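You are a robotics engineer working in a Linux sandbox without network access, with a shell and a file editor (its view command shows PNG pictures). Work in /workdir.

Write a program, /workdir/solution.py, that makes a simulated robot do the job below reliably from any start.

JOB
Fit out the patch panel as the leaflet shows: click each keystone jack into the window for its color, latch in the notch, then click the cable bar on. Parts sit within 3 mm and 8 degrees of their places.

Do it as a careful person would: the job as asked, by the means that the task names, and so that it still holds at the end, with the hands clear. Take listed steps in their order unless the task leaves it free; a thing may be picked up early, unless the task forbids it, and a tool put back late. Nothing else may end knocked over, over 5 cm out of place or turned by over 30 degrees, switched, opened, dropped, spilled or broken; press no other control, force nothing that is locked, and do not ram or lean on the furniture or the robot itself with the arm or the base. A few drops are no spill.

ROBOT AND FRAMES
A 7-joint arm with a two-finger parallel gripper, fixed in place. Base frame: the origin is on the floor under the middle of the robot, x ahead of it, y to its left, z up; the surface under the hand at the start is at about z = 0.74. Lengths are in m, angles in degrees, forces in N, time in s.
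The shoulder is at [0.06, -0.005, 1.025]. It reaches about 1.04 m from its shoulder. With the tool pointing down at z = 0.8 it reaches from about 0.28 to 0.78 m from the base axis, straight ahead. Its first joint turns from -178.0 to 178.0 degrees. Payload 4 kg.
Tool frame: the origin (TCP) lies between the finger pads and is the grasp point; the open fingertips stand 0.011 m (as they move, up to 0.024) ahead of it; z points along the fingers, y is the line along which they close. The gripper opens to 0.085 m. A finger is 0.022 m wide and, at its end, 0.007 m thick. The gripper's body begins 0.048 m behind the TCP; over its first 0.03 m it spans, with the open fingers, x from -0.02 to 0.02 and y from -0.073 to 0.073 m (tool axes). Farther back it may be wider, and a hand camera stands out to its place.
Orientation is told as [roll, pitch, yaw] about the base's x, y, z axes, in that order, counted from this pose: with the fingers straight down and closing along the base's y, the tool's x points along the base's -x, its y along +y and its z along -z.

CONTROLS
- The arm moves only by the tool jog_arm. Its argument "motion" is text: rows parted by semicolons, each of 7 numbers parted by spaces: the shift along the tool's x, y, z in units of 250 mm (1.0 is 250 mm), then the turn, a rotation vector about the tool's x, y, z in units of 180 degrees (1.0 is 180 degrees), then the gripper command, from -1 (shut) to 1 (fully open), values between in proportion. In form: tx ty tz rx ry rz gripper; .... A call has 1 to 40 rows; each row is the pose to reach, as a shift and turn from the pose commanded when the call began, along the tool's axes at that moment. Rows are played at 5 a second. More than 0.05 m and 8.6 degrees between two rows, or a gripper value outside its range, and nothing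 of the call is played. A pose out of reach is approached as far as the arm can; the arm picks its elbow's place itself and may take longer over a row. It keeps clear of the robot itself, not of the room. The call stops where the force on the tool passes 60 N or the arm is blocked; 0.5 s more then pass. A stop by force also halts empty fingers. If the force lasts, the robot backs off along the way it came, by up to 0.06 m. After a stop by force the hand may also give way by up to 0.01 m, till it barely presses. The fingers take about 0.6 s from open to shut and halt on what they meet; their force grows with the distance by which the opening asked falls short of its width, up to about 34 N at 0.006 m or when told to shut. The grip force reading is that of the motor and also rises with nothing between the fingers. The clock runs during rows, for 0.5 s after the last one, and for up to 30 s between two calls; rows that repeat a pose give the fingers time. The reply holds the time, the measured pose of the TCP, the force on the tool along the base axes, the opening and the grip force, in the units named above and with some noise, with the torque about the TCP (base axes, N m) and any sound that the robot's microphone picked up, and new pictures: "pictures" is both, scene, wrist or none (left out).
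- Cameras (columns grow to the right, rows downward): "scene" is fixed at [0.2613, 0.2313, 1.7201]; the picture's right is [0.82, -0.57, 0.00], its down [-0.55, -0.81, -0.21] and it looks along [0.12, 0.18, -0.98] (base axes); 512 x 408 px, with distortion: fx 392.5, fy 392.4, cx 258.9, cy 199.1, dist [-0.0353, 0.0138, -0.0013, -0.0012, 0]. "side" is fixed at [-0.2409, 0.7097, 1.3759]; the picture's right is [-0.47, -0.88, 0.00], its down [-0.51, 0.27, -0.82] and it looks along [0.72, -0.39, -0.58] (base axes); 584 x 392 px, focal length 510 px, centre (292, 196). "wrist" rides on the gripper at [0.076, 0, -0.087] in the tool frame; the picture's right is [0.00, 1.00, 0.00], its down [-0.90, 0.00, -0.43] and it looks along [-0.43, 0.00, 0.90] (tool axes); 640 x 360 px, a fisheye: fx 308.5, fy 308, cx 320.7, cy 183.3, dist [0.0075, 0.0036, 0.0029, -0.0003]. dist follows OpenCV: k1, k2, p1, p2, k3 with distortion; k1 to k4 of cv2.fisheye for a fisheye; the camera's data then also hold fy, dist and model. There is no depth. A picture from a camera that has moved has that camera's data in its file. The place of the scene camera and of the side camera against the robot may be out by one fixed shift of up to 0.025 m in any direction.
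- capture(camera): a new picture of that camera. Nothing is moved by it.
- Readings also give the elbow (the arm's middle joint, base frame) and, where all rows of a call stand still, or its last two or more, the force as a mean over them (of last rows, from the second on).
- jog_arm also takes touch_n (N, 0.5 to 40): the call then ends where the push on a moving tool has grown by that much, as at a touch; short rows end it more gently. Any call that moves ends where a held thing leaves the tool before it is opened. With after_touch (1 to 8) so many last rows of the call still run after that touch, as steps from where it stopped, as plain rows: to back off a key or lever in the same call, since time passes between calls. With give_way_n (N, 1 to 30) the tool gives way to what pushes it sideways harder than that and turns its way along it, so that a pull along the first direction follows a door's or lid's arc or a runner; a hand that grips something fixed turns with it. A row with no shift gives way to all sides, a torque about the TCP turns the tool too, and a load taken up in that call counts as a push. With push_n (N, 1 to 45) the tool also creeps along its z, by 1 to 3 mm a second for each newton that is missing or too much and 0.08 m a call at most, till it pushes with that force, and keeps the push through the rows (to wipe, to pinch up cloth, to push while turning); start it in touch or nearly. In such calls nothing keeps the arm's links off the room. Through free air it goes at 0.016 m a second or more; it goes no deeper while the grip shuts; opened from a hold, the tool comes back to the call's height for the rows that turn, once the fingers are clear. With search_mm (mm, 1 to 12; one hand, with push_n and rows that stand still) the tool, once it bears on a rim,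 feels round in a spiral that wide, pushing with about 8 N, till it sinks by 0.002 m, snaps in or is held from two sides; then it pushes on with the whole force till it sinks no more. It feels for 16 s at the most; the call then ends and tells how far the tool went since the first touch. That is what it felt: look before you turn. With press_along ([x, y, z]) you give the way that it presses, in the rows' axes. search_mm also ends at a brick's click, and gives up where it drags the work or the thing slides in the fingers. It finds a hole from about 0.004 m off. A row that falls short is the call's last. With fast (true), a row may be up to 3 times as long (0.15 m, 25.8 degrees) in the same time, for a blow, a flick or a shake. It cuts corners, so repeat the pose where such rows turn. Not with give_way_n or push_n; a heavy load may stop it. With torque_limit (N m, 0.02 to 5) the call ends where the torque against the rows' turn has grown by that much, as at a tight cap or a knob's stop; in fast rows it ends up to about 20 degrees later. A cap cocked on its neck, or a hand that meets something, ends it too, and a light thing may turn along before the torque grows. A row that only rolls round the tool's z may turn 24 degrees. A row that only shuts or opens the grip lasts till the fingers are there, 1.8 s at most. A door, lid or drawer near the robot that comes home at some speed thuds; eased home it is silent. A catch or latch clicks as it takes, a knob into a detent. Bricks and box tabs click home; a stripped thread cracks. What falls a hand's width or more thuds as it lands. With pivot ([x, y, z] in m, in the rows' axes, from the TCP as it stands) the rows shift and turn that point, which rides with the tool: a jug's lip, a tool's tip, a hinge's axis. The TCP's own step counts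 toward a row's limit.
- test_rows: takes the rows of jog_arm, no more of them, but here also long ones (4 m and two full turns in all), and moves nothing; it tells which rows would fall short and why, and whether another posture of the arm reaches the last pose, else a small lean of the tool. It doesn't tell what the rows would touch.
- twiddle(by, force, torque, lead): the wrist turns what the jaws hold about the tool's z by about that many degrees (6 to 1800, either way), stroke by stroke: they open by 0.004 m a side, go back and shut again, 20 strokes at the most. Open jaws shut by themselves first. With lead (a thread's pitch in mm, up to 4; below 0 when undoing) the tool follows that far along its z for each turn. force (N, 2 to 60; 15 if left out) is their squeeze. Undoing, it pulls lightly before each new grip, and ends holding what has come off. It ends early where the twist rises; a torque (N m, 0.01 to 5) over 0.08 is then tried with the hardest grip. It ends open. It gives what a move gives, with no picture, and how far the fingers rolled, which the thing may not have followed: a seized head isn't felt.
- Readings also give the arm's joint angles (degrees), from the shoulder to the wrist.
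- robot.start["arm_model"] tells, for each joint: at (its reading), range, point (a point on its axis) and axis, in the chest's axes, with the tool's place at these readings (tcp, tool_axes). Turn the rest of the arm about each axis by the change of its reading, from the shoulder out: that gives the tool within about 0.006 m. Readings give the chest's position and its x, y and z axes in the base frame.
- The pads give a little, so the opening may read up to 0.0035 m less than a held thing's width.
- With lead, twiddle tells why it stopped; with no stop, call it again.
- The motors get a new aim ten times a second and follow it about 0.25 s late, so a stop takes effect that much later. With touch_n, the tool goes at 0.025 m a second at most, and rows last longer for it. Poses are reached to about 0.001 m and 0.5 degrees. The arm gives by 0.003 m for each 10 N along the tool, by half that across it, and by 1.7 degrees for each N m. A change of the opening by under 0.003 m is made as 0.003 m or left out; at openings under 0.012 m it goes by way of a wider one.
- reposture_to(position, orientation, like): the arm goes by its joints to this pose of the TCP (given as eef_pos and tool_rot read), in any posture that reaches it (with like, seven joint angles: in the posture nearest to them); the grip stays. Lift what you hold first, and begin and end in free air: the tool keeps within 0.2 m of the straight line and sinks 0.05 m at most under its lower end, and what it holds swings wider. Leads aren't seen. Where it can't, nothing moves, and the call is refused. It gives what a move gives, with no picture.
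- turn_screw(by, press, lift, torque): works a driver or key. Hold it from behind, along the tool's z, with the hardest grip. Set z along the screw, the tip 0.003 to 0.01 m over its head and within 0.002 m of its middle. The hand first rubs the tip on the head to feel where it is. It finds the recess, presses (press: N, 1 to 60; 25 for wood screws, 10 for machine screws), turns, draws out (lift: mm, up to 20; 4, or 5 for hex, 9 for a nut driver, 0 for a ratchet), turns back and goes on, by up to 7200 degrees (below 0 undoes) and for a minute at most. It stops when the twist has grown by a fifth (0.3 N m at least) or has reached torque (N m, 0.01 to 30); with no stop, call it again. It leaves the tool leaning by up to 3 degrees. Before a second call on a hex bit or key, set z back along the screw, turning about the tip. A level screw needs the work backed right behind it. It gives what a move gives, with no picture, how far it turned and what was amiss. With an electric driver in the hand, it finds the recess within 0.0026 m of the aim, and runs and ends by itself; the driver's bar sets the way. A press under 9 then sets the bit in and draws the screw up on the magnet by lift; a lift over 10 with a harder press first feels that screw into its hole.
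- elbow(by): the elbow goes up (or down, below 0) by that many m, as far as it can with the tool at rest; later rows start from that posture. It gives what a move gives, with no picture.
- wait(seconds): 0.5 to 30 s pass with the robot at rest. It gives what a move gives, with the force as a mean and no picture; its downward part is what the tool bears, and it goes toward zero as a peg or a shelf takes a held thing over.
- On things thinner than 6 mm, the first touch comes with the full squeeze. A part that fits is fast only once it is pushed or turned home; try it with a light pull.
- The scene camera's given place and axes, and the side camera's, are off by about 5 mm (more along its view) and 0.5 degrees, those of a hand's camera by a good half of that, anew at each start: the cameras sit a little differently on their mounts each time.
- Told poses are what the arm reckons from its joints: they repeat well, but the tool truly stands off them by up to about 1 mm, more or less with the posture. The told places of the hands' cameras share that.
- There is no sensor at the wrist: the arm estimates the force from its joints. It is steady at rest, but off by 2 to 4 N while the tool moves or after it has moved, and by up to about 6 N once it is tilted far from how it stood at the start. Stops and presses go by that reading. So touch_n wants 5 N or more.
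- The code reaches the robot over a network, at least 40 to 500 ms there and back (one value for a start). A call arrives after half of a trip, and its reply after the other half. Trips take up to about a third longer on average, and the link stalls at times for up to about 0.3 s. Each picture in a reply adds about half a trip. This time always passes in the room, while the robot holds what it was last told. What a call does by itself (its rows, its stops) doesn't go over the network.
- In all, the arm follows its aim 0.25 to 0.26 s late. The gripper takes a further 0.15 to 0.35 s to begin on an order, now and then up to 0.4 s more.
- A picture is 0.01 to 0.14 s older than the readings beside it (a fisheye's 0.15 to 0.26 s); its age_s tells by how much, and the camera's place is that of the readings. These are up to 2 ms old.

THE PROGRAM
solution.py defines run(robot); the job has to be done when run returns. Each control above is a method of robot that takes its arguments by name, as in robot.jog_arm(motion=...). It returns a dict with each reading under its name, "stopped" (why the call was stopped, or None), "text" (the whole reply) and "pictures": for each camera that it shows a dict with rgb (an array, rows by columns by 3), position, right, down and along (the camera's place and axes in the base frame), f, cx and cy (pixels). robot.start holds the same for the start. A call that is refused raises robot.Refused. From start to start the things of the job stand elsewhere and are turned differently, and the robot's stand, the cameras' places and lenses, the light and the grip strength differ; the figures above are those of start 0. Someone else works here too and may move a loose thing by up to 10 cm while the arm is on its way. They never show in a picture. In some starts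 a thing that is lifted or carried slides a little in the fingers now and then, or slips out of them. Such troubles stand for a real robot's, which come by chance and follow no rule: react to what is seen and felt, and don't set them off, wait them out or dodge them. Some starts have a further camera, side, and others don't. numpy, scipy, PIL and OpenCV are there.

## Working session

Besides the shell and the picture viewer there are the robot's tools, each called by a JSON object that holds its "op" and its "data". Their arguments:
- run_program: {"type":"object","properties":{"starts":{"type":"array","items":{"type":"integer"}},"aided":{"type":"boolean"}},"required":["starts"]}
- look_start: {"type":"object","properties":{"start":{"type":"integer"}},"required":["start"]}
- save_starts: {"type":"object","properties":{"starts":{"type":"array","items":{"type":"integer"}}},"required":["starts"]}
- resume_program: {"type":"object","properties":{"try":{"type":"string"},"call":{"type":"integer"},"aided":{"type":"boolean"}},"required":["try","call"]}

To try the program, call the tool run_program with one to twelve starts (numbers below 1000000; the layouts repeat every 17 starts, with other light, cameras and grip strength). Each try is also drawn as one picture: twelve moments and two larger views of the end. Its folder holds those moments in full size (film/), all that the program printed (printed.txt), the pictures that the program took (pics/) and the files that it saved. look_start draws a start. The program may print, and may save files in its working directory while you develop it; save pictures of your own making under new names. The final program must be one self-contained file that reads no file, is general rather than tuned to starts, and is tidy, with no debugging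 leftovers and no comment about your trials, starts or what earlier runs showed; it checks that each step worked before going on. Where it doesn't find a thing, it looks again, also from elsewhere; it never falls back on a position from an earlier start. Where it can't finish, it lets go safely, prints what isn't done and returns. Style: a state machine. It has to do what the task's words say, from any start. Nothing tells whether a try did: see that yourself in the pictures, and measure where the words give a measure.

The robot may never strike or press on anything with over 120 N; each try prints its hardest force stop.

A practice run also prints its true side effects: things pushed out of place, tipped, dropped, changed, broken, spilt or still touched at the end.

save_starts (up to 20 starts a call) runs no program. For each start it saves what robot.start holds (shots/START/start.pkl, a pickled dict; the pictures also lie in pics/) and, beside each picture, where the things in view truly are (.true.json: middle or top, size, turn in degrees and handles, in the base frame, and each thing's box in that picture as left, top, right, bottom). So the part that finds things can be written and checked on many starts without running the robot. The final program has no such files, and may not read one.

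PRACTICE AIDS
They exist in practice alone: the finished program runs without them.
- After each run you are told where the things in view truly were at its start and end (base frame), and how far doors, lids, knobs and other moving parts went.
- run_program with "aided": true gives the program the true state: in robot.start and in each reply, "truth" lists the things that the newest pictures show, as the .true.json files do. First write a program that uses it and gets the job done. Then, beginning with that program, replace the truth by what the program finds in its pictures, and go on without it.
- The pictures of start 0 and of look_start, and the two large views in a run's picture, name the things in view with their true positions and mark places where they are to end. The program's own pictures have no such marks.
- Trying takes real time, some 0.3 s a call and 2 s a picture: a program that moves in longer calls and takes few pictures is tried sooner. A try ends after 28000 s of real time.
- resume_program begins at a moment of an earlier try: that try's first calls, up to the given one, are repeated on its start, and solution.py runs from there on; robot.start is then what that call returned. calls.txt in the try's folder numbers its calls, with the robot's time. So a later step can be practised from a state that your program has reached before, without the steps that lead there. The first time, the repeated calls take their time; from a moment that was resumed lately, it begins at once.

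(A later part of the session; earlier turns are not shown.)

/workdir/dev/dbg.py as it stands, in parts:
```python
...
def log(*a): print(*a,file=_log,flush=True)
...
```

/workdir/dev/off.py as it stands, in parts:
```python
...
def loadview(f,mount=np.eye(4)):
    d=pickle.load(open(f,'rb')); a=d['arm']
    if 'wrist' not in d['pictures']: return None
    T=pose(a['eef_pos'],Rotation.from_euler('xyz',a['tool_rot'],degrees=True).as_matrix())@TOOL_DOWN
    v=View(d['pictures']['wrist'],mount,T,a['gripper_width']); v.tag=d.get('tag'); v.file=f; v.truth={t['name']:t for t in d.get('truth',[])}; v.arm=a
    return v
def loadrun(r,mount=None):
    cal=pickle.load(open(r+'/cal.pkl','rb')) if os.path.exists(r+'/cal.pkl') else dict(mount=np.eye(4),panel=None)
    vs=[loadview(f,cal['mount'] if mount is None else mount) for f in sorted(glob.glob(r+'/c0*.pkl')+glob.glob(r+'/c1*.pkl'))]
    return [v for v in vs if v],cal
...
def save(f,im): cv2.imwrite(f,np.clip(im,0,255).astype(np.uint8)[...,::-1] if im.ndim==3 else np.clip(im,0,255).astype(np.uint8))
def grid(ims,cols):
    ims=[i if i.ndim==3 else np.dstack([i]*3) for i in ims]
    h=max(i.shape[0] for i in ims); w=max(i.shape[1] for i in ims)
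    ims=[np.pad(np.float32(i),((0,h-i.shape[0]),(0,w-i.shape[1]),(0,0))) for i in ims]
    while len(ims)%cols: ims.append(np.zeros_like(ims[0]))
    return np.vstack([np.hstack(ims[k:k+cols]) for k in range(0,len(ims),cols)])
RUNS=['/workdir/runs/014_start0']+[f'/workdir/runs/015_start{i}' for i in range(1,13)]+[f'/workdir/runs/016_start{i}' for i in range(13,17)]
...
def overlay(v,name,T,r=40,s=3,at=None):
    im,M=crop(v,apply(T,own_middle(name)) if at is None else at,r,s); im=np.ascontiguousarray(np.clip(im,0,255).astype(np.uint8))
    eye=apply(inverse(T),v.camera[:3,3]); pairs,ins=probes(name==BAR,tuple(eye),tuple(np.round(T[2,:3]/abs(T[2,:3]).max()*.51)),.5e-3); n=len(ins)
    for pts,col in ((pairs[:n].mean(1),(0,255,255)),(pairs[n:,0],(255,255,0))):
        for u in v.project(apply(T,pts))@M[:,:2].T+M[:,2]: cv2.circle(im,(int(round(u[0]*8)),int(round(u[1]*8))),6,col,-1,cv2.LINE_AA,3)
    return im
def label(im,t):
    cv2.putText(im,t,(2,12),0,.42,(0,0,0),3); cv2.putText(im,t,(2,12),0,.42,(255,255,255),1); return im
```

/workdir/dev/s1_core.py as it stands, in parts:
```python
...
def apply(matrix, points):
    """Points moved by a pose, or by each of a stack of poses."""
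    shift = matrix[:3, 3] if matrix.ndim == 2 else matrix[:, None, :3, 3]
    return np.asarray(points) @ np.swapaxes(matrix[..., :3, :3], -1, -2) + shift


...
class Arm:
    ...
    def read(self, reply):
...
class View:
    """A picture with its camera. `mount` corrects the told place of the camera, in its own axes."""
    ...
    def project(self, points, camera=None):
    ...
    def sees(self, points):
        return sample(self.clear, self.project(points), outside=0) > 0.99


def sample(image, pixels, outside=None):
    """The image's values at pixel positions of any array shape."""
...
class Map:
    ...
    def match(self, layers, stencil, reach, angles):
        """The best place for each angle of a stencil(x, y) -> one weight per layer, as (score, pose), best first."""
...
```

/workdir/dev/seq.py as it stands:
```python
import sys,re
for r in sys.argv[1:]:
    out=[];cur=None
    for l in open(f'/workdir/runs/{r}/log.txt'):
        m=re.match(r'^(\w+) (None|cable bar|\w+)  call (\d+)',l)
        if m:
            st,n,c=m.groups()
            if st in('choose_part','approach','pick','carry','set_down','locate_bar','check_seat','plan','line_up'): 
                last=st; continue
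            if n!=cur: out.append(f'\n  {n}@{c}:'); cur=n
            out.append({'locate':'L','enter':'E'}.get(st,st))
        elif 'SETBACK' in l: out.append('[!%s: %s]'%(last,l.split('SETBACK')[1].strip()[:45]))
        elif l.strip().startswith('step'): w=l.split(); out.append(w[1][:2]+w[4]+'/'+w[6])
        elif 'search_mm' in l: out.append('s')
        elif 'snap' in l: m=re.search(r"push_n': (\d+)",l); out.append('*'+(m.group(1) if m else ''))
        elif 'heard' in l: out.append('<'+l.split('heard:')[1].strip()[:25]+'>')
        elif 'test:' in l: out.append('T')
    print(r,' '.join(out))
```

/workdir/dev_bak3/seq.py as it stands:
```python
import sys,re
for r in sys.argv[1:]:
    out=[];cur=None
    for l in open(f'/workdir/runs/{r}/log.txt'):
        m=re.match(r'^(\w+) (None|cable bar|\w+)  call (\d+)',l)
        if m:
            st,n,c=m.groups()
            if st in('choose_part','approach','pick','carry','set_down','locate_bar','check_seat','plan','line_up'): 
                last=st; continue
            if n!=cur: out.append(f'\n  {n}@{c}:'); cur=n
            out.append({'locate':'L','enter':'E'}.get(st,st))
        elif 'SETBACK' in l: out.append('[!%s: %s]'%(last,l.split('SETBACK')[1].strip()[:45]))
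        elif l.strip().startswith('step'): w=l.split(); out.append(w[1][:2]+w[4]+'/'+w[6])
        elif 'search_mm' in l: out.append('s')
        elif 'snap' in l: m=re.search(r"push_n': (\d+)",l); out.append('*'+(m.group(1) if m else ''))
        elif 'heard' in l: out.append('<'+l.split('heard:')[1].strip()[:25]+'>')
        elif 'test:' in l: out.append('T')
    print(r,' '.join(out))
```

{"op": "run_program", "data": {"starts": [29,30,31,32,33,34]}}

```text
start 29: the program ran to its end; ended at 1208 s after 482 calls; force stops 0; side effects: none; picture: runs/029_start29/film.png
truly, at the start (base frame, m): blue keystone middle [0.422, 0.479, 0.756], turned -122.0 degrees; orange keystone middle [0.116, 0.714, 0.756], turned 146.0 degrees; green keystone middle [0.43, 0.263, 0.756], turned -42.0 degrees; white keystone middle [0.189, 0.545, 0.756], turned -106.0 degrees; red keystone middle [0.146, 0.528, 0.756], turned -180.0 degrees; yellow keystone middle [0.285, 0.301, 0.748], turned -67.0 degrees; purple keystone middle [0.228, 0.755, 0.756], turned -11.0 degrees; pink keystone middle [0.475, 0.257, 0.756], turned 88.0 degrees; cable bar middle [0.38, 0.564, 0.77], turned -45.0 degrees; panel kit board middle [0.315, 0.499, 0.748], turned -45.0 degrees; patch panel middle [0.325, 0.509, 0.759], turned -45.0 degrees
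truly, at the end (base frame, m): blue keystone middle [0.267, 0.57, 0.766], turned -45.0 degrees; orange keystone middle [0.284, 0.553, 0.766], turned -45.0 degrees; green keystone middle [0.301, 0.536, 0.766], turned -45.0 degrees; white keystone middle [0.318, 0.519, 0.766], turned -45.0 degrees; red keystone middle [0.335, 0.502, 0.766], turned -45.0 degrees; yellow keystone middle [0.352, 0.485, 0.766], turned -45.0 degrees; purple keystone middle [0.369, 0.468, 0.766], turned -45.0 degrees; pink keystone middle [0.386, 0.451, 0.766], turned -45.0 degrees; cable bar middle [0.326, 0.51, 0.781], turned -45.0 degrees; patch panel middle [0.326, 0.51, 0.759], turned -45.0 degrees; panel kit board middle [0.315, 0.499, 0.748], turned -45.0 degrees; panel leaflet middle [0.65, 0.635, 0.873], turned -25.0 degrees
green: stopped in row 3: the held thing left the tool; the commanded pose is now the measured one
white: stopped in row 4: the held thing left the tool; the commanded pose is now the measured one
All eight jacks and the cable bar are clicked in.
calls 482 clock 1208.0 cpu 81

start 30: the program ran to its end; ended at 976 s after 455 calls; force stops 0; side effects: none; picture: runs/029_start30/film.png
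truly, at the start (base frame, m): blue keystone middle [0.428, 0.199, 0.756], turned -56.0 degrees; orange keystone middle [0.248, 0.59, 0.756], turned -73.0 degrees; green keystone middle [0.596, 0.271, 0.756], turned 95.0 degrees; white keystone middle [0.252, 0.43, 0.756], turned 92.0 degrees; red keystone middle [0.074, 0.522, 0.756], turned 160.0 degrees; yellow keystone middle [0.594, 0.376, 0.748], turned 48.0 degrees; purple keystone middle [0.285, 0.571, 0.756], turned -32.0 degrees; pink keystone middle [0.455, 0.131, 0.756], turned 3.0 degrees; cable bar middle [0.427, 0.467, 0.757], turned -39.0 degrees; patch panel middle [0.361, 0.403, 0.759], turned -45.0 degrees; panel kit board middle [0.35, 0.392, 0.748], turned -45.0 degrees
truly, at the end (base frame, m): blue keystone middle [0.303, 0.463, 0.766], turned -44.0 degrees; orange keystone middle [0.32, 0.446, 0.766], turned -44.0 degrees; green keystone middle [0.337, 0.43, 0.766], turned -45.0 degrees; white keystone middle [0.354, 0.413, 0.766], turned -45.0 degrees; red keystone middle [0.371, 0.396, 0.766], turned -45.0 degrees; yellow keystone middle [0.388, 0.379, 0.766], turned -45.0 degrees; purple keystone middle [0.405, 0.362, 0.766], turned -45.0 degrees; pink keystone middle [0.422, 0.345, 0.766], turned -45.0 degrees; cable bar middle [0.362, 0.403, 0.781], turned 135.0 degrees; patch panel middle [0.362, 0.403, 0.759], turned -45.0 degrees; panel kit board middle [0.35, 0.393, 0.748], turned -45.0 degrees; panel leaflet middle [0.698, 0.498, 0.873], turned -36.0 degrees
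All eight jacks and the cable bar are clicked in.
calls 455 clock 976.2 cpu 70

start 31: the program ran to its end; ended at 1028 s after 477 calls; force stops 0; side effects: none; picture: runs/029_start31/film.png
truly, at the start (base frame, m): blue keystone middle [0.264, 0.387, 0.756], turned 115.0 degrees; orange keystone middle [0.122, 0.815, 0.753], turned 135.0 degrees; green keystone middle [0.385, 0.314, 0.756], turned 152.0 degrees; white keystone middle [0.166, 0.759, 0.756], turned 69.0 degrees; red keystone middle [0.039, 0.703, 0.756], turned 13.0 degrees; yellow keystone middle [0.474, 0.573, 0.748], turned 54.0 degrees; purple keystone middle [0.038, 0.58, 0.752], turned -149.0 degrees; pink keystone middle [0.514, 0.401, 0.756], turned 57.0 degrees; cable bar middle [0.344, 0.599, 0.77], turned -45.0 degrees; patch panel middle [0.29, 0.544, 0.759], turned -45.0 degrees; panel kit board middle [0.279, 0.534, 0.748], turned -45.0 degrees
truly, at the end (base frame, m): blue keystone middle [0.231, 0.606, 0.766], turned -45.0 degrees; orange keystone middle [0.248, 0.589, 0.766], turned -45.0 degrees; green keystone middle [0.265, 0.572, 0.766], turned -45.0 degrees; white keystone middle [0.282, 0.555, 0.766], turned -45.0 degrees; red keystone middle [0.299, 0.538, 0.766], turned -45.0 degrees; yellow keystone middle [0.316, 0.521, 0.766], turned -45.0 degrees; purple keystone middle [0.333, 0.504, 0.766], turned -45.0 degrees; pink keystone middle [0.35, 0.487, 0.766], turned -45.0 degrees; cable bar middle [0.29, 0.546, 0.781], turned -45.0 degrees; patch panel middle [0.29, 0.546, 0.759], turned -45.0 degrees; panel kit board middle [0.279, 0.534, 0.748], turned -45.0 degrees; panel leaflet middle [0.64, 0.698, 0.873], turned -38.0 degrees
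orange: stopped in row 18: the held thing left the tool; the commanded pose is now the measured one
white: stopped in row 32: the held thing left the tool; the commanded pose is now the measured one
All eight jacks and the cable bar are clicked in.
calls 477 clock 1027.8 cpu 87

start 32: the program ran to its end; ended at 937 s after 455 calls; force stops 0; side effects: none; picture: runs/029_start32/film.png
truly, at the start (base frame, m): blue keystone middle [0.33, 0.125, 0.751], turned -166.0 degrees; orange keystone middle [0.534, 0.543, 0.752], turned 90.0 degrees; green keystone middle [0.388, -0.031, 0.756], turned -148.0 degrees; white keystone middle [0.374, 0.491, 0.756], turned 88.0 degrees; red keystone middle [0.576, 0.371, 0.756], turned -7.0 degrees; yellow keystone middle [0.618, 0.151, 0.748], turned -89.0 degrees; purple keystone middle [0.438, 0.542, 0.752], turned 90.0 degrees; pink keystone middle [0.46, -0.082, 0.753], turned -109.0 degrees; cable bar middle [0.553, 0.176, 0.757], turned 90.0 degrees; patch panel middle [0.49, 0.23, 0.759], turned -90.0 degrees; panel kit board middle [0.475, 0.23, 0.748], turned -90.0 degrees; panel leaflet middle [0.786, 0.24, 0.873], turned -77.0 degrees
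truly, at the end (base frame, m): blue keystone middle [0.492, 0.315, 0.766], turned -90.0 degrees; orange keystone middle [0.492, 0.291, 0.766], turned -90.0 degrees; green keystone middle [0.492, 0.267, 0.766], turned -90.0 degrees; white keystone middle [0.492, 0.243, 0.766], turned -90.0 degrees; red keystone middle [0.492, 0.219, 0.766], turned -90.0 degrees; yellow keystone middle [0.492, 0.195, 0.766], turned -90.0 degrees; purple keystone middle [0.492, 0.171, 0.766], turned -90.0 degrees; pink keystone middle [0.492, 0.147, 0.766], turned -90.0 degrees; cable bar middle [0.491, 0.231, 0.781], turned 90.0 degrees; patch panel middle [0.491, 0.231, 0.759], turned -90.0 degrees; panel kit board middle [0.475, 0.23, 0.748], turned -90.0 degrees; panel leaflet middle [0.786, 0.24, 0.873], turned -77.0 degrees
All eight jacks and the cable bar are clicked in.
calls 455 clock 936.8 cpu 72

start 33: the program ran to its end; ended at 1175 s after 475 calls; force stops 0; side effects: none; picture: runs/029_start33/film.png
truly, at the start (base frame, m): blue keystone middle [0.413, 0.126, 0.756], turned -32.0 degrees; orange keystone middle [0.659, 0.213, 0.754], turned 0.0 degrees; green keystone middle [0.637, -0.132, 0.752], turned -75.0 degrees; white keystone middle [0.406, 0.313, 0.756], turned 143.0 degrees; red keystone middle [0.564, 0.445, 0.756], turned -137.0 degrees; yellow keystone middle [0.601, 0.002, 0.756], turned -66.0 degrees; purple keystone middle [0.447, 0.297, 0.756], turned 80.0 degrees; pink keystone middle [0.64, -0.075, 0.756], turned -74.0 degrees; cable bar middle [0.691, 0.174, 0.753], turned 60.0 degrees; patch panel middle [0.54, 0.18, 0.759], turned -90.0 degrees; panel kit board middle [0.525, 0.18, 0.748], turned -90.0 degrees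; panel leaflet middle [0.898, 0.035, 0.873], turned -87.0 degrees
truly, at the end (base frame, m): blue keystone middle [0.542, 0.264, 0.766], turned -90.0 degrees; orange keystone middle [0.542, 0.24, 0.766], turned -90.0 degrees; green keystone middle [0.542, 0.216, 0.766], turned -90.0 degrees; white keystone middle [0.542, 0.192, 0.766], turned -90.0 degrees; red keystone middle [0.542, 0.168, 0.766], turned -90.0 degrees; yellow keystone middle [0.542, 0.144, 0.766], turned -90.0 degrees; purple keystone middle [0.542, 0.12, 0.766], turned -90.0 degrees; pink keystone middle [0.542, 0.096, 0.766], turned -90.0 degrees; cable bar middle [0.541, 0.18, 0.781], turned 90.0 degrees; patch panel middle [0.541, 0.18, 0.759], turned -90.0 degrees; panel kit board middle [0.525, 0.18, 0.748], turned -90.0 degrees; panel leaflet middle [0.898, 0.035, 0.873], turned -87.0 degrees
All eight jacks and the cable bar are clicked in.
calls 475 clock 1174.7 cpu 84

start 34: the program ran to its end; ended at 1050 s after 509 calls; force stops 0; side effects: none; picture: runs/029_start34/film.png
truly, at the start (base frame, m): blue keystone middle [0.339, 0.318, 0.756], turned 96.0 degrees; orange keystone middle [0.201, 0.457, 0.756], turned 12.0 degrees; green keystone middle [0.643, 0.299, 0.756], turned 167.0 degrees; white keystone middle [0.249, 0.427, 0.756], turned 34.0 degrees; red keystone middle [0.308, 0.713, 0.751], turned 16.0 degrees; yellow keystone middle [0.606, 0.347, 0.756], turned 144.0 degrees; purple keystone middle [0.445, 0.58, 0.751], turned 65.0 degrees; pink keystone middle [0.558, 0.27, 0.756], turned 65.0 degrees; cable bar middle [0.566, 0.483, 0.752], turned -9.0 degrees; patch panel middle [0.396, 0.438, 0.759], turned -45.0 degrees;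 panel kit board middle [0.385, 0.428, 0.748], turned -45.0 degrees
truly, at the end (base frame, m): blue keystone middle [0.338, 0.499, 0.766], turned -45.0 degrees; orange keystone middle [0.355, 0.482, 0.766], turned -45.0 degrees; green keystone middle [0.372, 0.465, 0.766], turned -45.0 degrees; white keystone middle [0.389, 0.448, 0.766], turned -45.0 degrees; red keystone middle [0.406, 0.431, 0.766], turned -45.0 degrees; yellow keystone middle [0.423, 0.414, 0.766], turned -45.0 degrees; purple keystone middle [0.44, 0.397, 0.766], turned -46.0 degrees; pink keystone middle [0.457, 0.38, 0.766], turned -45.0 degrees; cable bar middle [0.397, 0.439, 0.781], turned 135.0 degrees; patch panel middle [0.397, 0.439, 0.759], turned -45.0 degrees; panel kit board middle [0.386, 0.428, 0.748], turned -45.0 degrees; panel leaflet middle [0.69, 0.65, 0.873], turned -47.0 degrees
All eight jacks and the cable bar are clicked in.
calls 509 clock 1049.8 cpu 78
```

```bash
cd /workdir; python dev/seq.py 029_start29 029_start30 029_start31 029_start32 029_start33 029_start34; python dev/aim.py 'runs/029*' | grep -v slide; grep -h "window\|follow" runs/029_start3[04]/log.txt | grep -B1 window | grep window | cut -c1-150
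```

```text
029_start29 
  None@0: find_panel 
  blue@18: L 
  cable bar@25: L mo12/0/0 
  blue@46: L mo17/0/0 L mo17/45/45 se17/0/0 E s *25 
  orange@102: L mo17/45/45 se17/0/0 E s *25 
  green@141: L mo17/35/55 se17/0/0 [!carry: stopped in row 3: the held thing left the too] recover L mo17/44/45 se17/0/0 E *25 
  white@208: L mo28/1/0 L mo17/45/45 [!carry: stopped in row 4: the held thing left the too] recover L se17/0/0 E *25 
  red@271: L mo17/44/45 se17/0/0 E *35 
  yellow@311: L mo17/45/45 se17/0/0 E s *25 
  purple@349: L mo28/30/30 L mo17/45/45 se17/0/0 E s *35 
  pink@407: L mo17/35/55 se17/0/0 E *35 inspect 
  cable bar@454: L se12/0/0 E *25 finish
029_start30 
  None@0: find_panel 
  blue@18: L mo17/42/45 se17/0/0 E *15 
  orange@53: L mo28/1/0 L mo17/45/45 se17/0/0 E s *35 
  green@111: L mo17/44/45 se17/0/0 E s *25 
  white@149: L mo28/0/0 L mo17/45/45 se17/0/0 E s *25 
  red@207: L mo17/44/45 se17/0/0 E s *35 
  yellow@246: L mo17/45/45 se17/0/0 E *25 
  purple@283: L mo17/34/55 se17/0/0 E *15 
  pink@319: L mo28/1/0 L mo17/44/45 se17/0/0 E s *15 inspect 
  cable bar@384: L mo12/9/9 L ro15/38/61 roll L se12/0/0 E *35 finish
029_start31 
  None@0: find_panel 
  blue@18: L mo17/35/55 se17/0/0 E s *35 
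  orange@58: L mo28/35/45 L mo17/45/45 [!carry: stopped in row 18: the held thing left the to] recover L mo17/42/45 se17/0/0 E s *35 
  green@133: L mo17/44/45 se17/0/0 E s *25 
  white@170: L mo17/36/55 [!carry: stopped in row 32: the held thing left the to] recover L mo16/43/45 se17/0/0 E s *25 
  red@224: L mo28/15/15 L mo17/44/45 se17/0/0 E s *25 
  yellow@282: L mo17/20/20 L mo17/20/20 L mo17/19/20 L mo17/35/55 se17/0/0 E *35 
  purple@363: L mo17/62/45 se17/0/0 E s *35 
  pink@402: L mo17/44/45 se17/0/0 E *35 inspect 
  cable bar@449: L se12/0/0 E *25 finish
029_start32 
  None@0: find_panel 
  blue@18: L mo16/32/31 L mo16/44/61 se17/0/0 E s *25 
  orange@75: L mo17/31/45 se17/0/0 E s *25 
  green@113: L mo17/45/45 se17/0/0 E s *25 
  white@150: L mo17/45/45 se17/0/0 E s *25 
  red@188: L mo17/44/45 se17/0/0 E s *25 
  yellow@226: L mo28/1/0 L mo17/47/45 se17/0/0 E s *25 
  purple@282: L mo28/18/30 L mo17/44/45 se17/0/0 E *15 
  pink@338: L mo17/47/55 se17/0/0 E *25 inspect 
  cable bar@384: L mo12/9/9 L ro15/38/61 roll L se12/0/0 E s *25 finish
029_start33 
  None@0: find_panel 
  blue@18: L mo17/44/45 se17/0/0 E s *35 
  orange@56: L mo17/8/20 L mo17/45/45 se17/0/0 E s *15 
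  green@111: L mo17/20/45 se17/0/0 E s *25 
  white@149: L mo28/1/0 L mo17/36/55 se17/0/0 E s *35 
  red@207: L mo17/19/20 L mo17/46/45 se17/0/0 E * s 
  yellow@262: L mo17/45/45 se17/0/0 E s *25 
  purple@300: L mo28/1/0 L mo17/45/45 se17/0/0 E *35 
  pink@357: L mo17/46/45 se17/0/0 E s *25 inspect 
  cable bar@404: L mo12/1/1 L ro15/38/61 roll L se12/0/0 E s *35 finish
029_start34 
  None@0: find_panel 
  blue@18: L mo28/1/0 L mo17/45/45 se17/0/0 E *15 
  orange@75: L mo17/44/45 se17/0/0 E *15 
  green@110: L mo28/14/15 L mo17/45/45 se17/0/0 E s *35 
  white@169: L mo28/1/0 L mo17/45/45 se17/0/0 E *35 
  red@226: L mo16/16/16 L mo16/44/61 se17/0/0 E s *15 
  yellow@281: L mo28/13/15 L mo17/34/55 se17/0/0 E s *15 
  purple@337: L mo28/15/15 L mo16/46/45 se17/0/0 E *15 
  pink@391: L mo17/35/55 se17/0/0 E s *25 inspect 
  cable bar@439: L mo12/9/9 L ro15/38/61 roll L se12/0/0 E s *25 finish
029_start29 ss...ss. dx [ 0.3 -0.2  0.1 -0.3  0.1  0.6  1.4 -0.4] dy [ 0.7 -0.2  0.2  0.  -0.1 -0.1 -0.4  0.4]
029_start30 .ssss..s dx [ 0.   1.3  0.7 -0.7  1.  -0.3  0.4  0.4] dy [ 0.1  0.4 -0.8 -0.  -0.6 -0.1 -0.2 -0.3]
029_start31 sssss.s. dx [ 0.6  0.   0.2 -0.2 -0.1  0.1  0.2  0.1] dy [-0.6 -0.1 -1.3 -0.2 -0.4 -0.2 -0.1  0.4]
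029_start32 ssssss.. dx [ 0.4  1.2  0.7  1.   0.   0.1 -0.3  0.1] dy [ 0.6 -0.3  0.7 -0.9  1.1  0.1  0.2  0.1]
029_start33 ssssss.s dx [ 1.1 -0.3 -0.1  0.8  0.   1.3  0.1 -1.4] dy [-0.1  0.3  0.5 -0.3  0.  -0.8  0.1  0. ]
029_start34 ..s.ss.s dx [ 0.2 -0.1  1.2 -0.1  0.6  0.6 -0.1  0.8] dy [-0.2  0.5  0.1  0.1 -0.6 -1.4  0.8 -0.1]
mean [ 0.27 -0.07 -4.69] std [0.56 0.5  2.7 ]
[ 0.21  0.19 -0.63 -0.26 -0.43 -0.04] 0.49816484325336646
[-0.07 -0.01  0.21  0.4   0.    0.15] 0.4664762537410062
no search [-0.02  0.12 -1.17] [0.2  0.27 0.2 ] [0.35 0.78 1.5 ] search [ 0.42 -0.16 -6.45] [0.63 0.55 1.28] 0.6666666666666666
      window blue [0.44 0.51 1.37] mm [ 0.85  0.3  -2.22] deg [0.47 0.36 0.35] [0.35 0.33 0.37]
      window orange [-0.58 -0.21  2.06] mm [-0.64  2.06 -0.14] deg [0.49 0.38 0.53 0.59] [0.4  0.37 0.42 0.48]
      window green [-0.24 -0.24  1.54] mm [-0.63  1.42 -1.93] deg [0.46 0.4  0.5  0.41] [0.3  0.33 0.5  0.37]
      window white [-0.21  1.48  1.99] mm [ 3.05  1.02 -3.32] deg [0.21 0.29 0.24 0.29] [0.15 0.24 0.28 0.19]
      window red [ 0.41 -1.43  1.76] mm [-3.92 -0.6   2.46] deg [0.42 0.49 0.49 0.32] [0.34 0.42 0.48 0.29]
      window yellow [ 0.98 -0.82  0.8 ] mm [-0.76 -1.71 -3.57] deg [0.38 0.46 0.34] [0.34 0.4  0.26]
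      window purple [ 1.94 -0.81  1.23] mm [-1.49 -4.08 -2.99] deg [0.36 0.47 0.3  0.33] [0.25 0.19 0.29 0.27]
      window pink [-0.49  1.57  1.94] mm [3.57 0.73 1.06] deg [0.27 0.38 0.39] [0.14 0.35 0.29]
      window blue [0.67 0.31 1.48] mm [-0.17 -0.03 -1.12] deg [0.45 0.34 0.36 0.31] [0.32 0.3  0.35 0.15]
      window orange [0.44 0.02 0.9 ] mm [-0.93 -0.09 -1.1 ] deg [0.47 0.35 0.32 0.62] [0.38 0.33 0.32 0.5 ]
      window green [-0.4  -0.06  1.27] mm [-0.81  1.97 -2.17] deg [0.44 0.4  0.35 0.42] [0.38 0.34 0.33 0.37]
      window white [-1.25 -2.11  0.24] mm [-8.64  3.12 -0.65] deg [0.23 0.3  0.25 0.19] [0.19 0.24 0.15 0.16]
      window red [ 0.53 -0.46  1.79] mm [-2.43 -1.12  0.4 ] deg [0.4  0.48 0.39 0.46] [0.33 0.44 0.37 0.33]
      window yellow [ 1.15 -0.87  1.31] mm [-3.07 -2.19 -0.94] deg [0.44 0.49 0.4  0.39] [0.35 0.29 0.36 0.31]
      window purple [ 0.82 -0.77  1.49] mm [-3.26 -1.32 -1.16] deg [0.33 0.34 0.34 0.38] [0.27 0.21 0.34 0.3 ]
      window pink [ 2.2  -0.34  2.04] mm [-2.12 -4.24  2.69] deg [0.4  0.33 0.32] [0.23 0.31 0.3 ]
```

View /workdir/runs/029_start34/film.png

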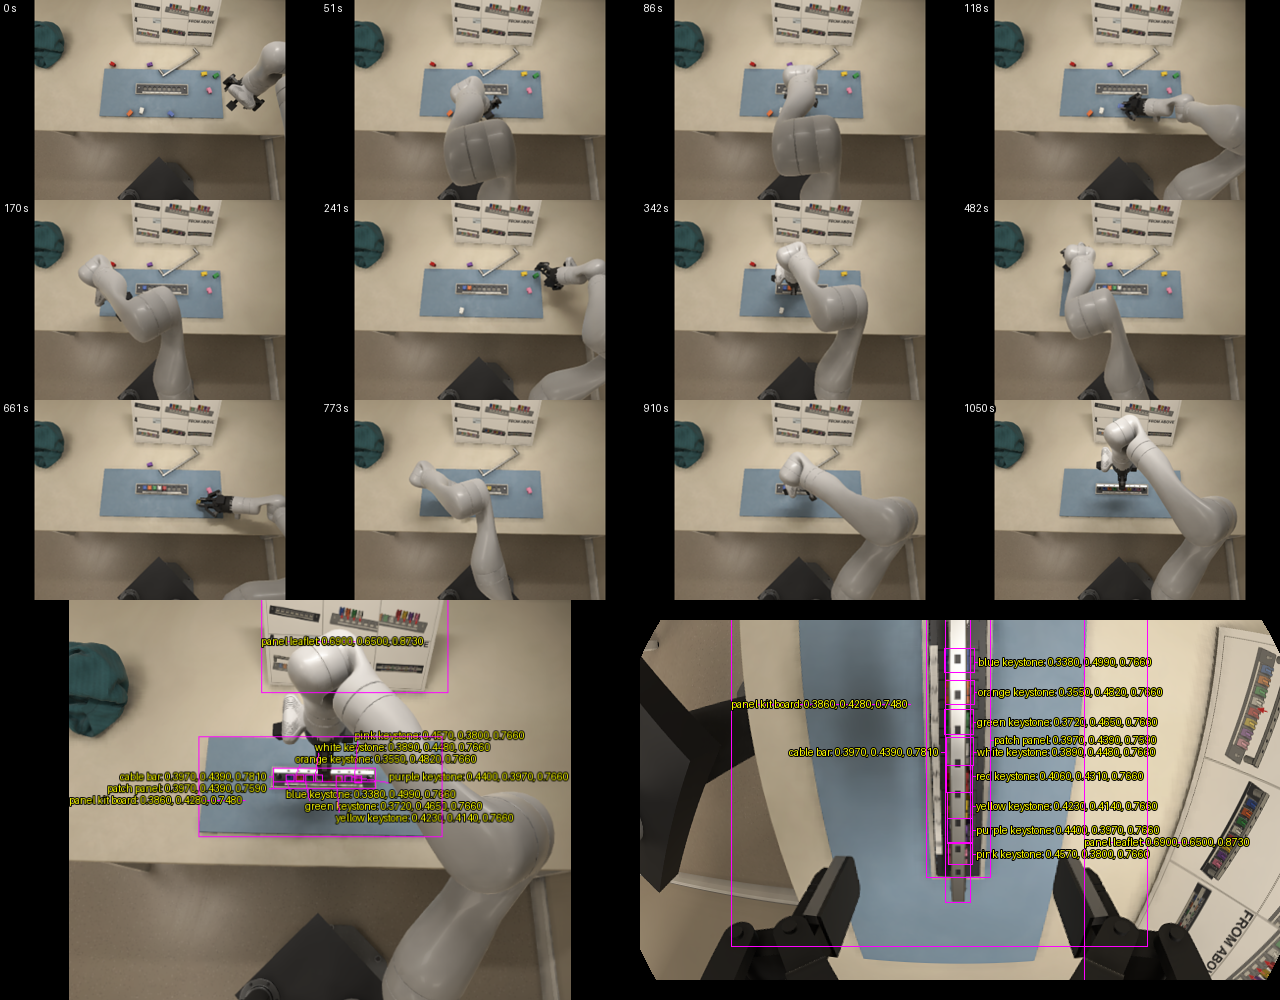

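```bash
cd /workdir; grep -A8 "enter red" runs/029_start33/log.txt | cut -c1-200; grep -A1 "plan yellow" runs/029_start31/log.txt | cut -c1-200; grep  -A1 "^plan" runs/029_start29/log.txt | head -12 | cut -c1-200; ls shots | tr '\n' ' '; python - <<'E'
exec(open('/workdir/dev/off.py').read())
runs=RUNS; ims=[]
BS=pickle.load(open('/workdir/dev/benches.pkl','rb'))
for k,r in enumerate(runs):
    vs,cal=loadrun(r); L=BS[k]['leaflet']
    x,z=np.meshgrid(np.arange(-.23,.23,.0012),np.arange(.28,0,-.0012))
    pts=apply(L,np.stack([x,0.40*z+.002,z],-1))
    best=None
    cands=vs[:]
    st=pickle.load(open(f'shots/{k}/start.pkl','rb')) if os.path.exists(f'shots/{k}/start.pkl') else None
    if st: cands+=[View(p) for c,p in st['pictures'].items() if c!='wrist']
    for v in cands:
        u=v.project(pts); s=v.sees(pts); area=np.abs(np.cross(np.diff(u,axis=0)[:,1:],np.diff(u,axis=1)[1:])) if False else None
        a=np.diff(u,axis=0)[:,1:]; b=np.diff(u,axis=1)[1:]; area=np.abs(a[...,0]*b[...,1]-a[...,1]*b[...,0])
        sc=(np.sqrt(area)*s[1:,1:]).mean()*s.mean()
        if best is None or sc>best[0]: best=(sc,sample(v.rgb,u))
    ims.append(label(np.uint8(best[1].clip(0,255)).copy(),str(k)))
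save('/tmp/o.png',grid(ims,4))
E
```

```text
enter red  call 256 clock 629 cpu 47
   [257] {'touch_n': 6} [13.14 -0.36 38.84] F [-0.8, 0.2, -3.2] w 0.0177 stopped in row 7: the force on the tool changed by as much a ['heard: snap']
   [258] {'push_n': 8, 'search_mm': 2} [12.64  0.24 34.44] F [-3.01, -2.06, 7.82] w 0.0177  ['the tool went since the first touch: [0.0001, 0.0, 0.0]']
check_seat red  call 261 clock 656 cpu 47
      follow red [0.5  0.2  0.06] mm [ 0.    0.   -1.98] deg
      confirms red [0.4]
choose_part red  call 262 clock 656 cpu 47
locate yellow  call 262 clock 656 cpu 47
      confirms yellow [0.61 0.55 0.55]
plan yellow  call 289 clock 618 cpu 55
      step move move w 17 tilt 20/20 strain 0.0/0.0 [108.57 162.9  -11.22] -> [167.34  69.11  -2.8 ]
--
plan yellow  call 300 clock 643 cpu 58
      step move move w 17 tilt 20/20 strain 0.0/0.0 [108.1  162.78 -11.19] -> [167.34  69.11  -2.8 ]
--
plan yellow  call 311 clock 670 cpu 61
      step move move w 17 tilt 19/20 strain 0.0/0.0 [108.17 162.76 -11.66] -> [167.34  69.11  -2.8 ]
--
plan yellow  call 330 clock 710 cpu 63
      step move move w 17 tilt 35/55 strain 0.1/0.0 [169.99  69.72  -3.01] -> [179.6   58.49 -11.  ]
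--
plan yellow  call 344 clock 744 cpu 65
      step seat seat w 17 tilt 0/0 strain 0.0/0.0 [180.07  58.38 -10.93] -> [36.  0. -8.]
plan blue  call 25 clock 72 cpu 12
locate cable bar  call 25 clock 72 cpu 12
--
plan cable bar  call 34 clock 98 cpu 13
      step move seat w 12 tilt 0/0 strain 0.1/0.0 [ -0.04  77.63 -11.08] -> [ 60. -90. -11.]
--
plan blue  call 53 clock 142 cpu 16
      step move move w 17 tilt 0/0 strain 0.0/0.0 [91.23 33.06 -2.04] -> [224.59 -20.52  -2.8 ]
--
plan blue  call 72 clock 191 cpu 18
      step move stand w 17 tilt 45/45 strain 0.0/0.3 [223.62 -20.38  -2.37] -> [209.22  58.65 -11.  ]
--
0 1 10 11 12 13 14 15 16 2 3 4 5 6 7 8 9 
```

View /tmp/o.png

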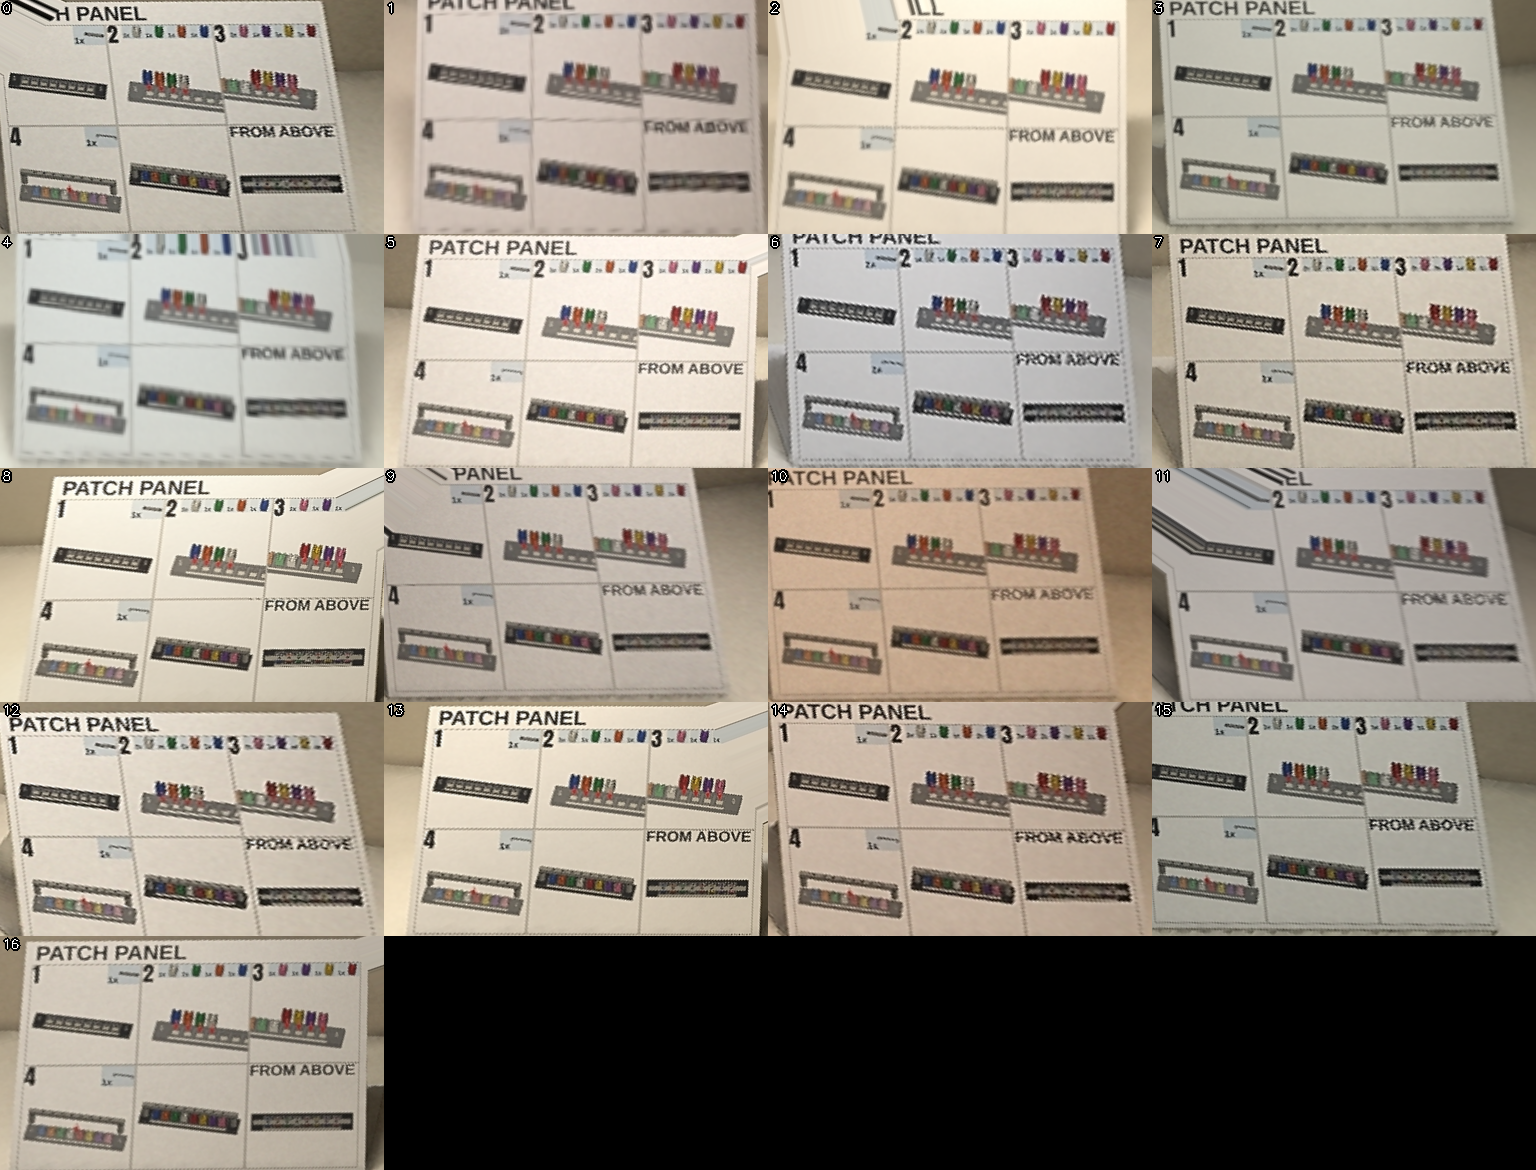

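```bash
cd /workdir; grep -A2 "approach yellow" runs/029_start31/log.txt | cut -c1-200; python - <<'E'
exec(open('/workdir/dev/off.py').read())
ims=[]
for f in sorted(glob.glob('runs/029_start31/c0[23]*.pkl')):
    d=pickle.load(open(f,'rb')); st=d['state']
    if d['tag']=='approach' and st['name']=='yellow' and len(ims)<6:
        v=loadview(f,st['mount']); T=st['bench']['loose']['yellow']; ims+= [np.uint8(v.rgb[:,140:500]),overlay(v,'yellow',T,45,4)]
save('/tmp/o.png',grid(ims,4))
E
cat runs/02[239]*/log.txt | grep -A2 "^approach" | grep confirms | sed 's/.*confirms //' | tr -d '[]' | awk '{print $NF, $1}' | sort -n | head -20 | tr '\n' ';'
```

```text
approach yellow  call 290 clock 618 cpu 56
      follow yellow [-0.01 -0.05 -0.26] mm [-0.38  0.   -0.03] deg
      confirms yellow [0.12]
--
approach yellow  call 301 clock 643 cpu 59
      follow yellow [ 0.04 -0.31 -0.18] mm [-0.08  0.    0.  ] deg
      confirms yellow [0.13]
--
approach yellow  call 312 clock 670 cpu 61
      follow yellow [ 0.   -0.49 -0.61] mm [ 0.04  0.01 -0.05] deg
      confirms yellow [0.2]
--
approach yellow  call 331 clock 710 cpu 64
      follow yellow [ 0.09  0.28 -1.  ] mm [-0.3  -0.11  0.01] deg
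      confirms yellow [0.35]
--
approach yellow  call 345 clock 744 cpu 65
      follow yellow [1.57 1.04 0.02] mm [ 0.    0.   -1.66] deg
      confirms yellow [0.45]
0.12 yellow;0.13 yellow;0.2 cable;0.2 yellow;0.21 cable;0.28 cable;0.29 cable;0.29 cable;0.29 cable;0.29 purple;0.29 yellow;0.3 blue;0.3 cable;0.3 cable;0.3 green;0.31 cable;0.31 cable;0.31 green;0.32 green;0.33 cable;
```

View /tmp/o.png

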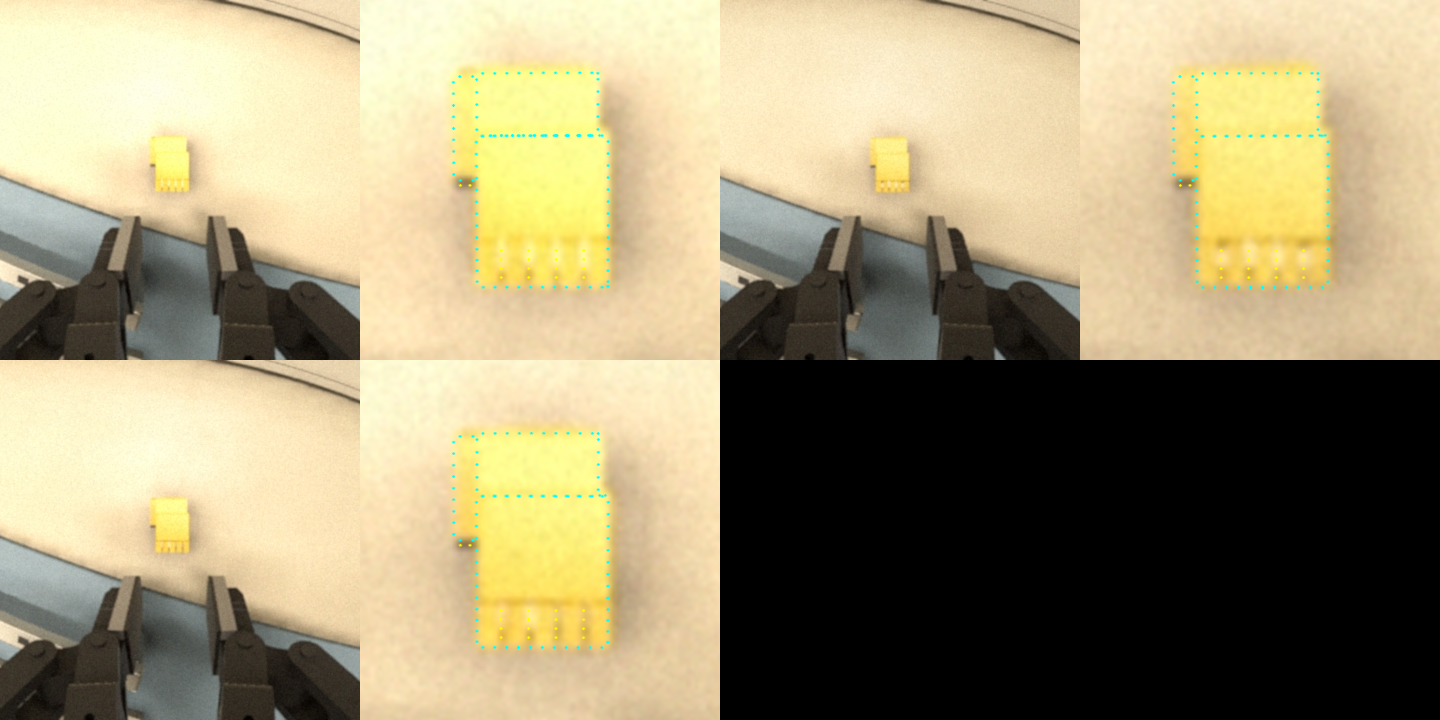

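```bash
cd /workdir; python - <<'E'
import re,glob,collections,numpy as np
D=collections.defaultdict(list)
for f in sorted(glob.glob('runs/02[239]*/log.txt')):
    L=open(f).read().split('\n'); st=None
    for i,l in enumerate(L):
        m=re.match(r'^(\w+) (None|cable bar|\w+)  call (\d+)',l)
        if m: st,n,c=m.groups(); first=True
        m=re.match(r'\s+confirms ([\w ]+?) \[(.*)\]',l)
        if m:
            v=[float(x) for x in m.group(2).split()]
            D[st+('' if first else '_other')+('_bar' if m.group(1)=='cable bar' else '')].append((min(v,default=-9),np.mean(v) if v else -9,m.group(1),f.split('/')[1][4:],c,v)); first=False
for k,v in D.items():
    print(k,len(v)); 
    for r in sorted(v)[:(45 if k=='locate' else 7)]:
        if r[0]<.33: print('   ',r[2],r[3],r[4],r[5])
o=[r for r in D['locate_other'] if r[0]<.25 and r[1]>.1]
print('other marginal'); [print('   ',r[2],r[3],r[4],r[5]) for r in sorted(o)]
E
```

```text
locate 231
    white start17 175 [0.55, 0.5, -0.26]
    red start27 208 [0.62, 0.58, -0.25]
    red start28 209 [-0.06, -0.1, -0.09]
    blue start22 48 [0.07, 0.1, 0.15]
    green start20 165 [0.1, 0.11, 0.15]
    yellow start23 300 [0.15, 0.13, 0.17]
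    white start19 145 [0.3, 0.59, 0.35]
    white start32 150 [0.42, 0.31, 0.34]
    white start19 173 [0.31, 0.45, 0.36]
    orange start28 76 [0.32, 0.62, 0.49]
approach 368
    yellow start31 290 [0.12]
    yellow start31 301 [0.13]
    yellow start31 312 [0.2]
    purple start32 309 [0.29]
    yellow start20 328 [0.29]
    blue start24 26 [0.3]
    green start20 143 [0.3]
line_up 148
    white start23 222 [0.18]
    white start20 257 [0.21]
    white start24 163 [0.22]
    white start19 202 [0.25]
    pink start23 457 [0.27]
    white start34 217 [0.28]
    yellow start24 239 [0.29]
check_seat 144
    white start30 206 [0.27]
    white start24 171 [0.29]
    white start32 187 [0.29]
    white start33 206 [0.29]
    white start18 247 [0.3]
    white start21 182 [0.3]
    white start22 237 [0.31]
locate_other 105
    white start33 56 [0.09, -0.14, -0.25]
    white start31 18 [-0.12, -0.23, 0.14]
    white start29 18 [0.13, -0.22, -0.19]
    white start20 18 [-0.22, 0.05, 0.01]
    white start24 18 [0.15, 0.15, -0.17]
    white start32 38 [-0.15, -0.15, -0.02]
    white start17 113 [-0.15, 0.14]
locate_bar_bar 52
    cable bar start28 428 [-0.03, 0.03, 0.03, 0.03]
    cable bar start32 406 [0.15, 0.32, 0.13, 0.25]
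    cable bar start25 450 [0.25, 0.32, 0.33, 0.14]
    cable bar start26 360 [0.16, 0.19, 0.18, 0.2]
    cable bar start32 384 [0.16, 0.27, 0.26, 0.18]
    cable bar start34 439 [0.27, 0.22, 0.29, 0.16]
    cable bar start21 379 [0.31, 0.22, 0.16, 0.3]
approach_bar 49
    cable bar start28 460 [0.2]
    cable bar start32 394 [0.21]
    cable bar start21 389 [0.28]
    cable bar start22 537 [0.29]
    cable bar start26 370 [0.29]
    cable bar start33 414 [0.29]
    cable bar start18 450 [0.3]
line_up_bar 18
check_seat_bar 18
other marginal
    white start20 18 [0.12, 0.09]
    white start23 44 [0.1, 0.15]
    pink start30 207 [0.17, 0.38]
```

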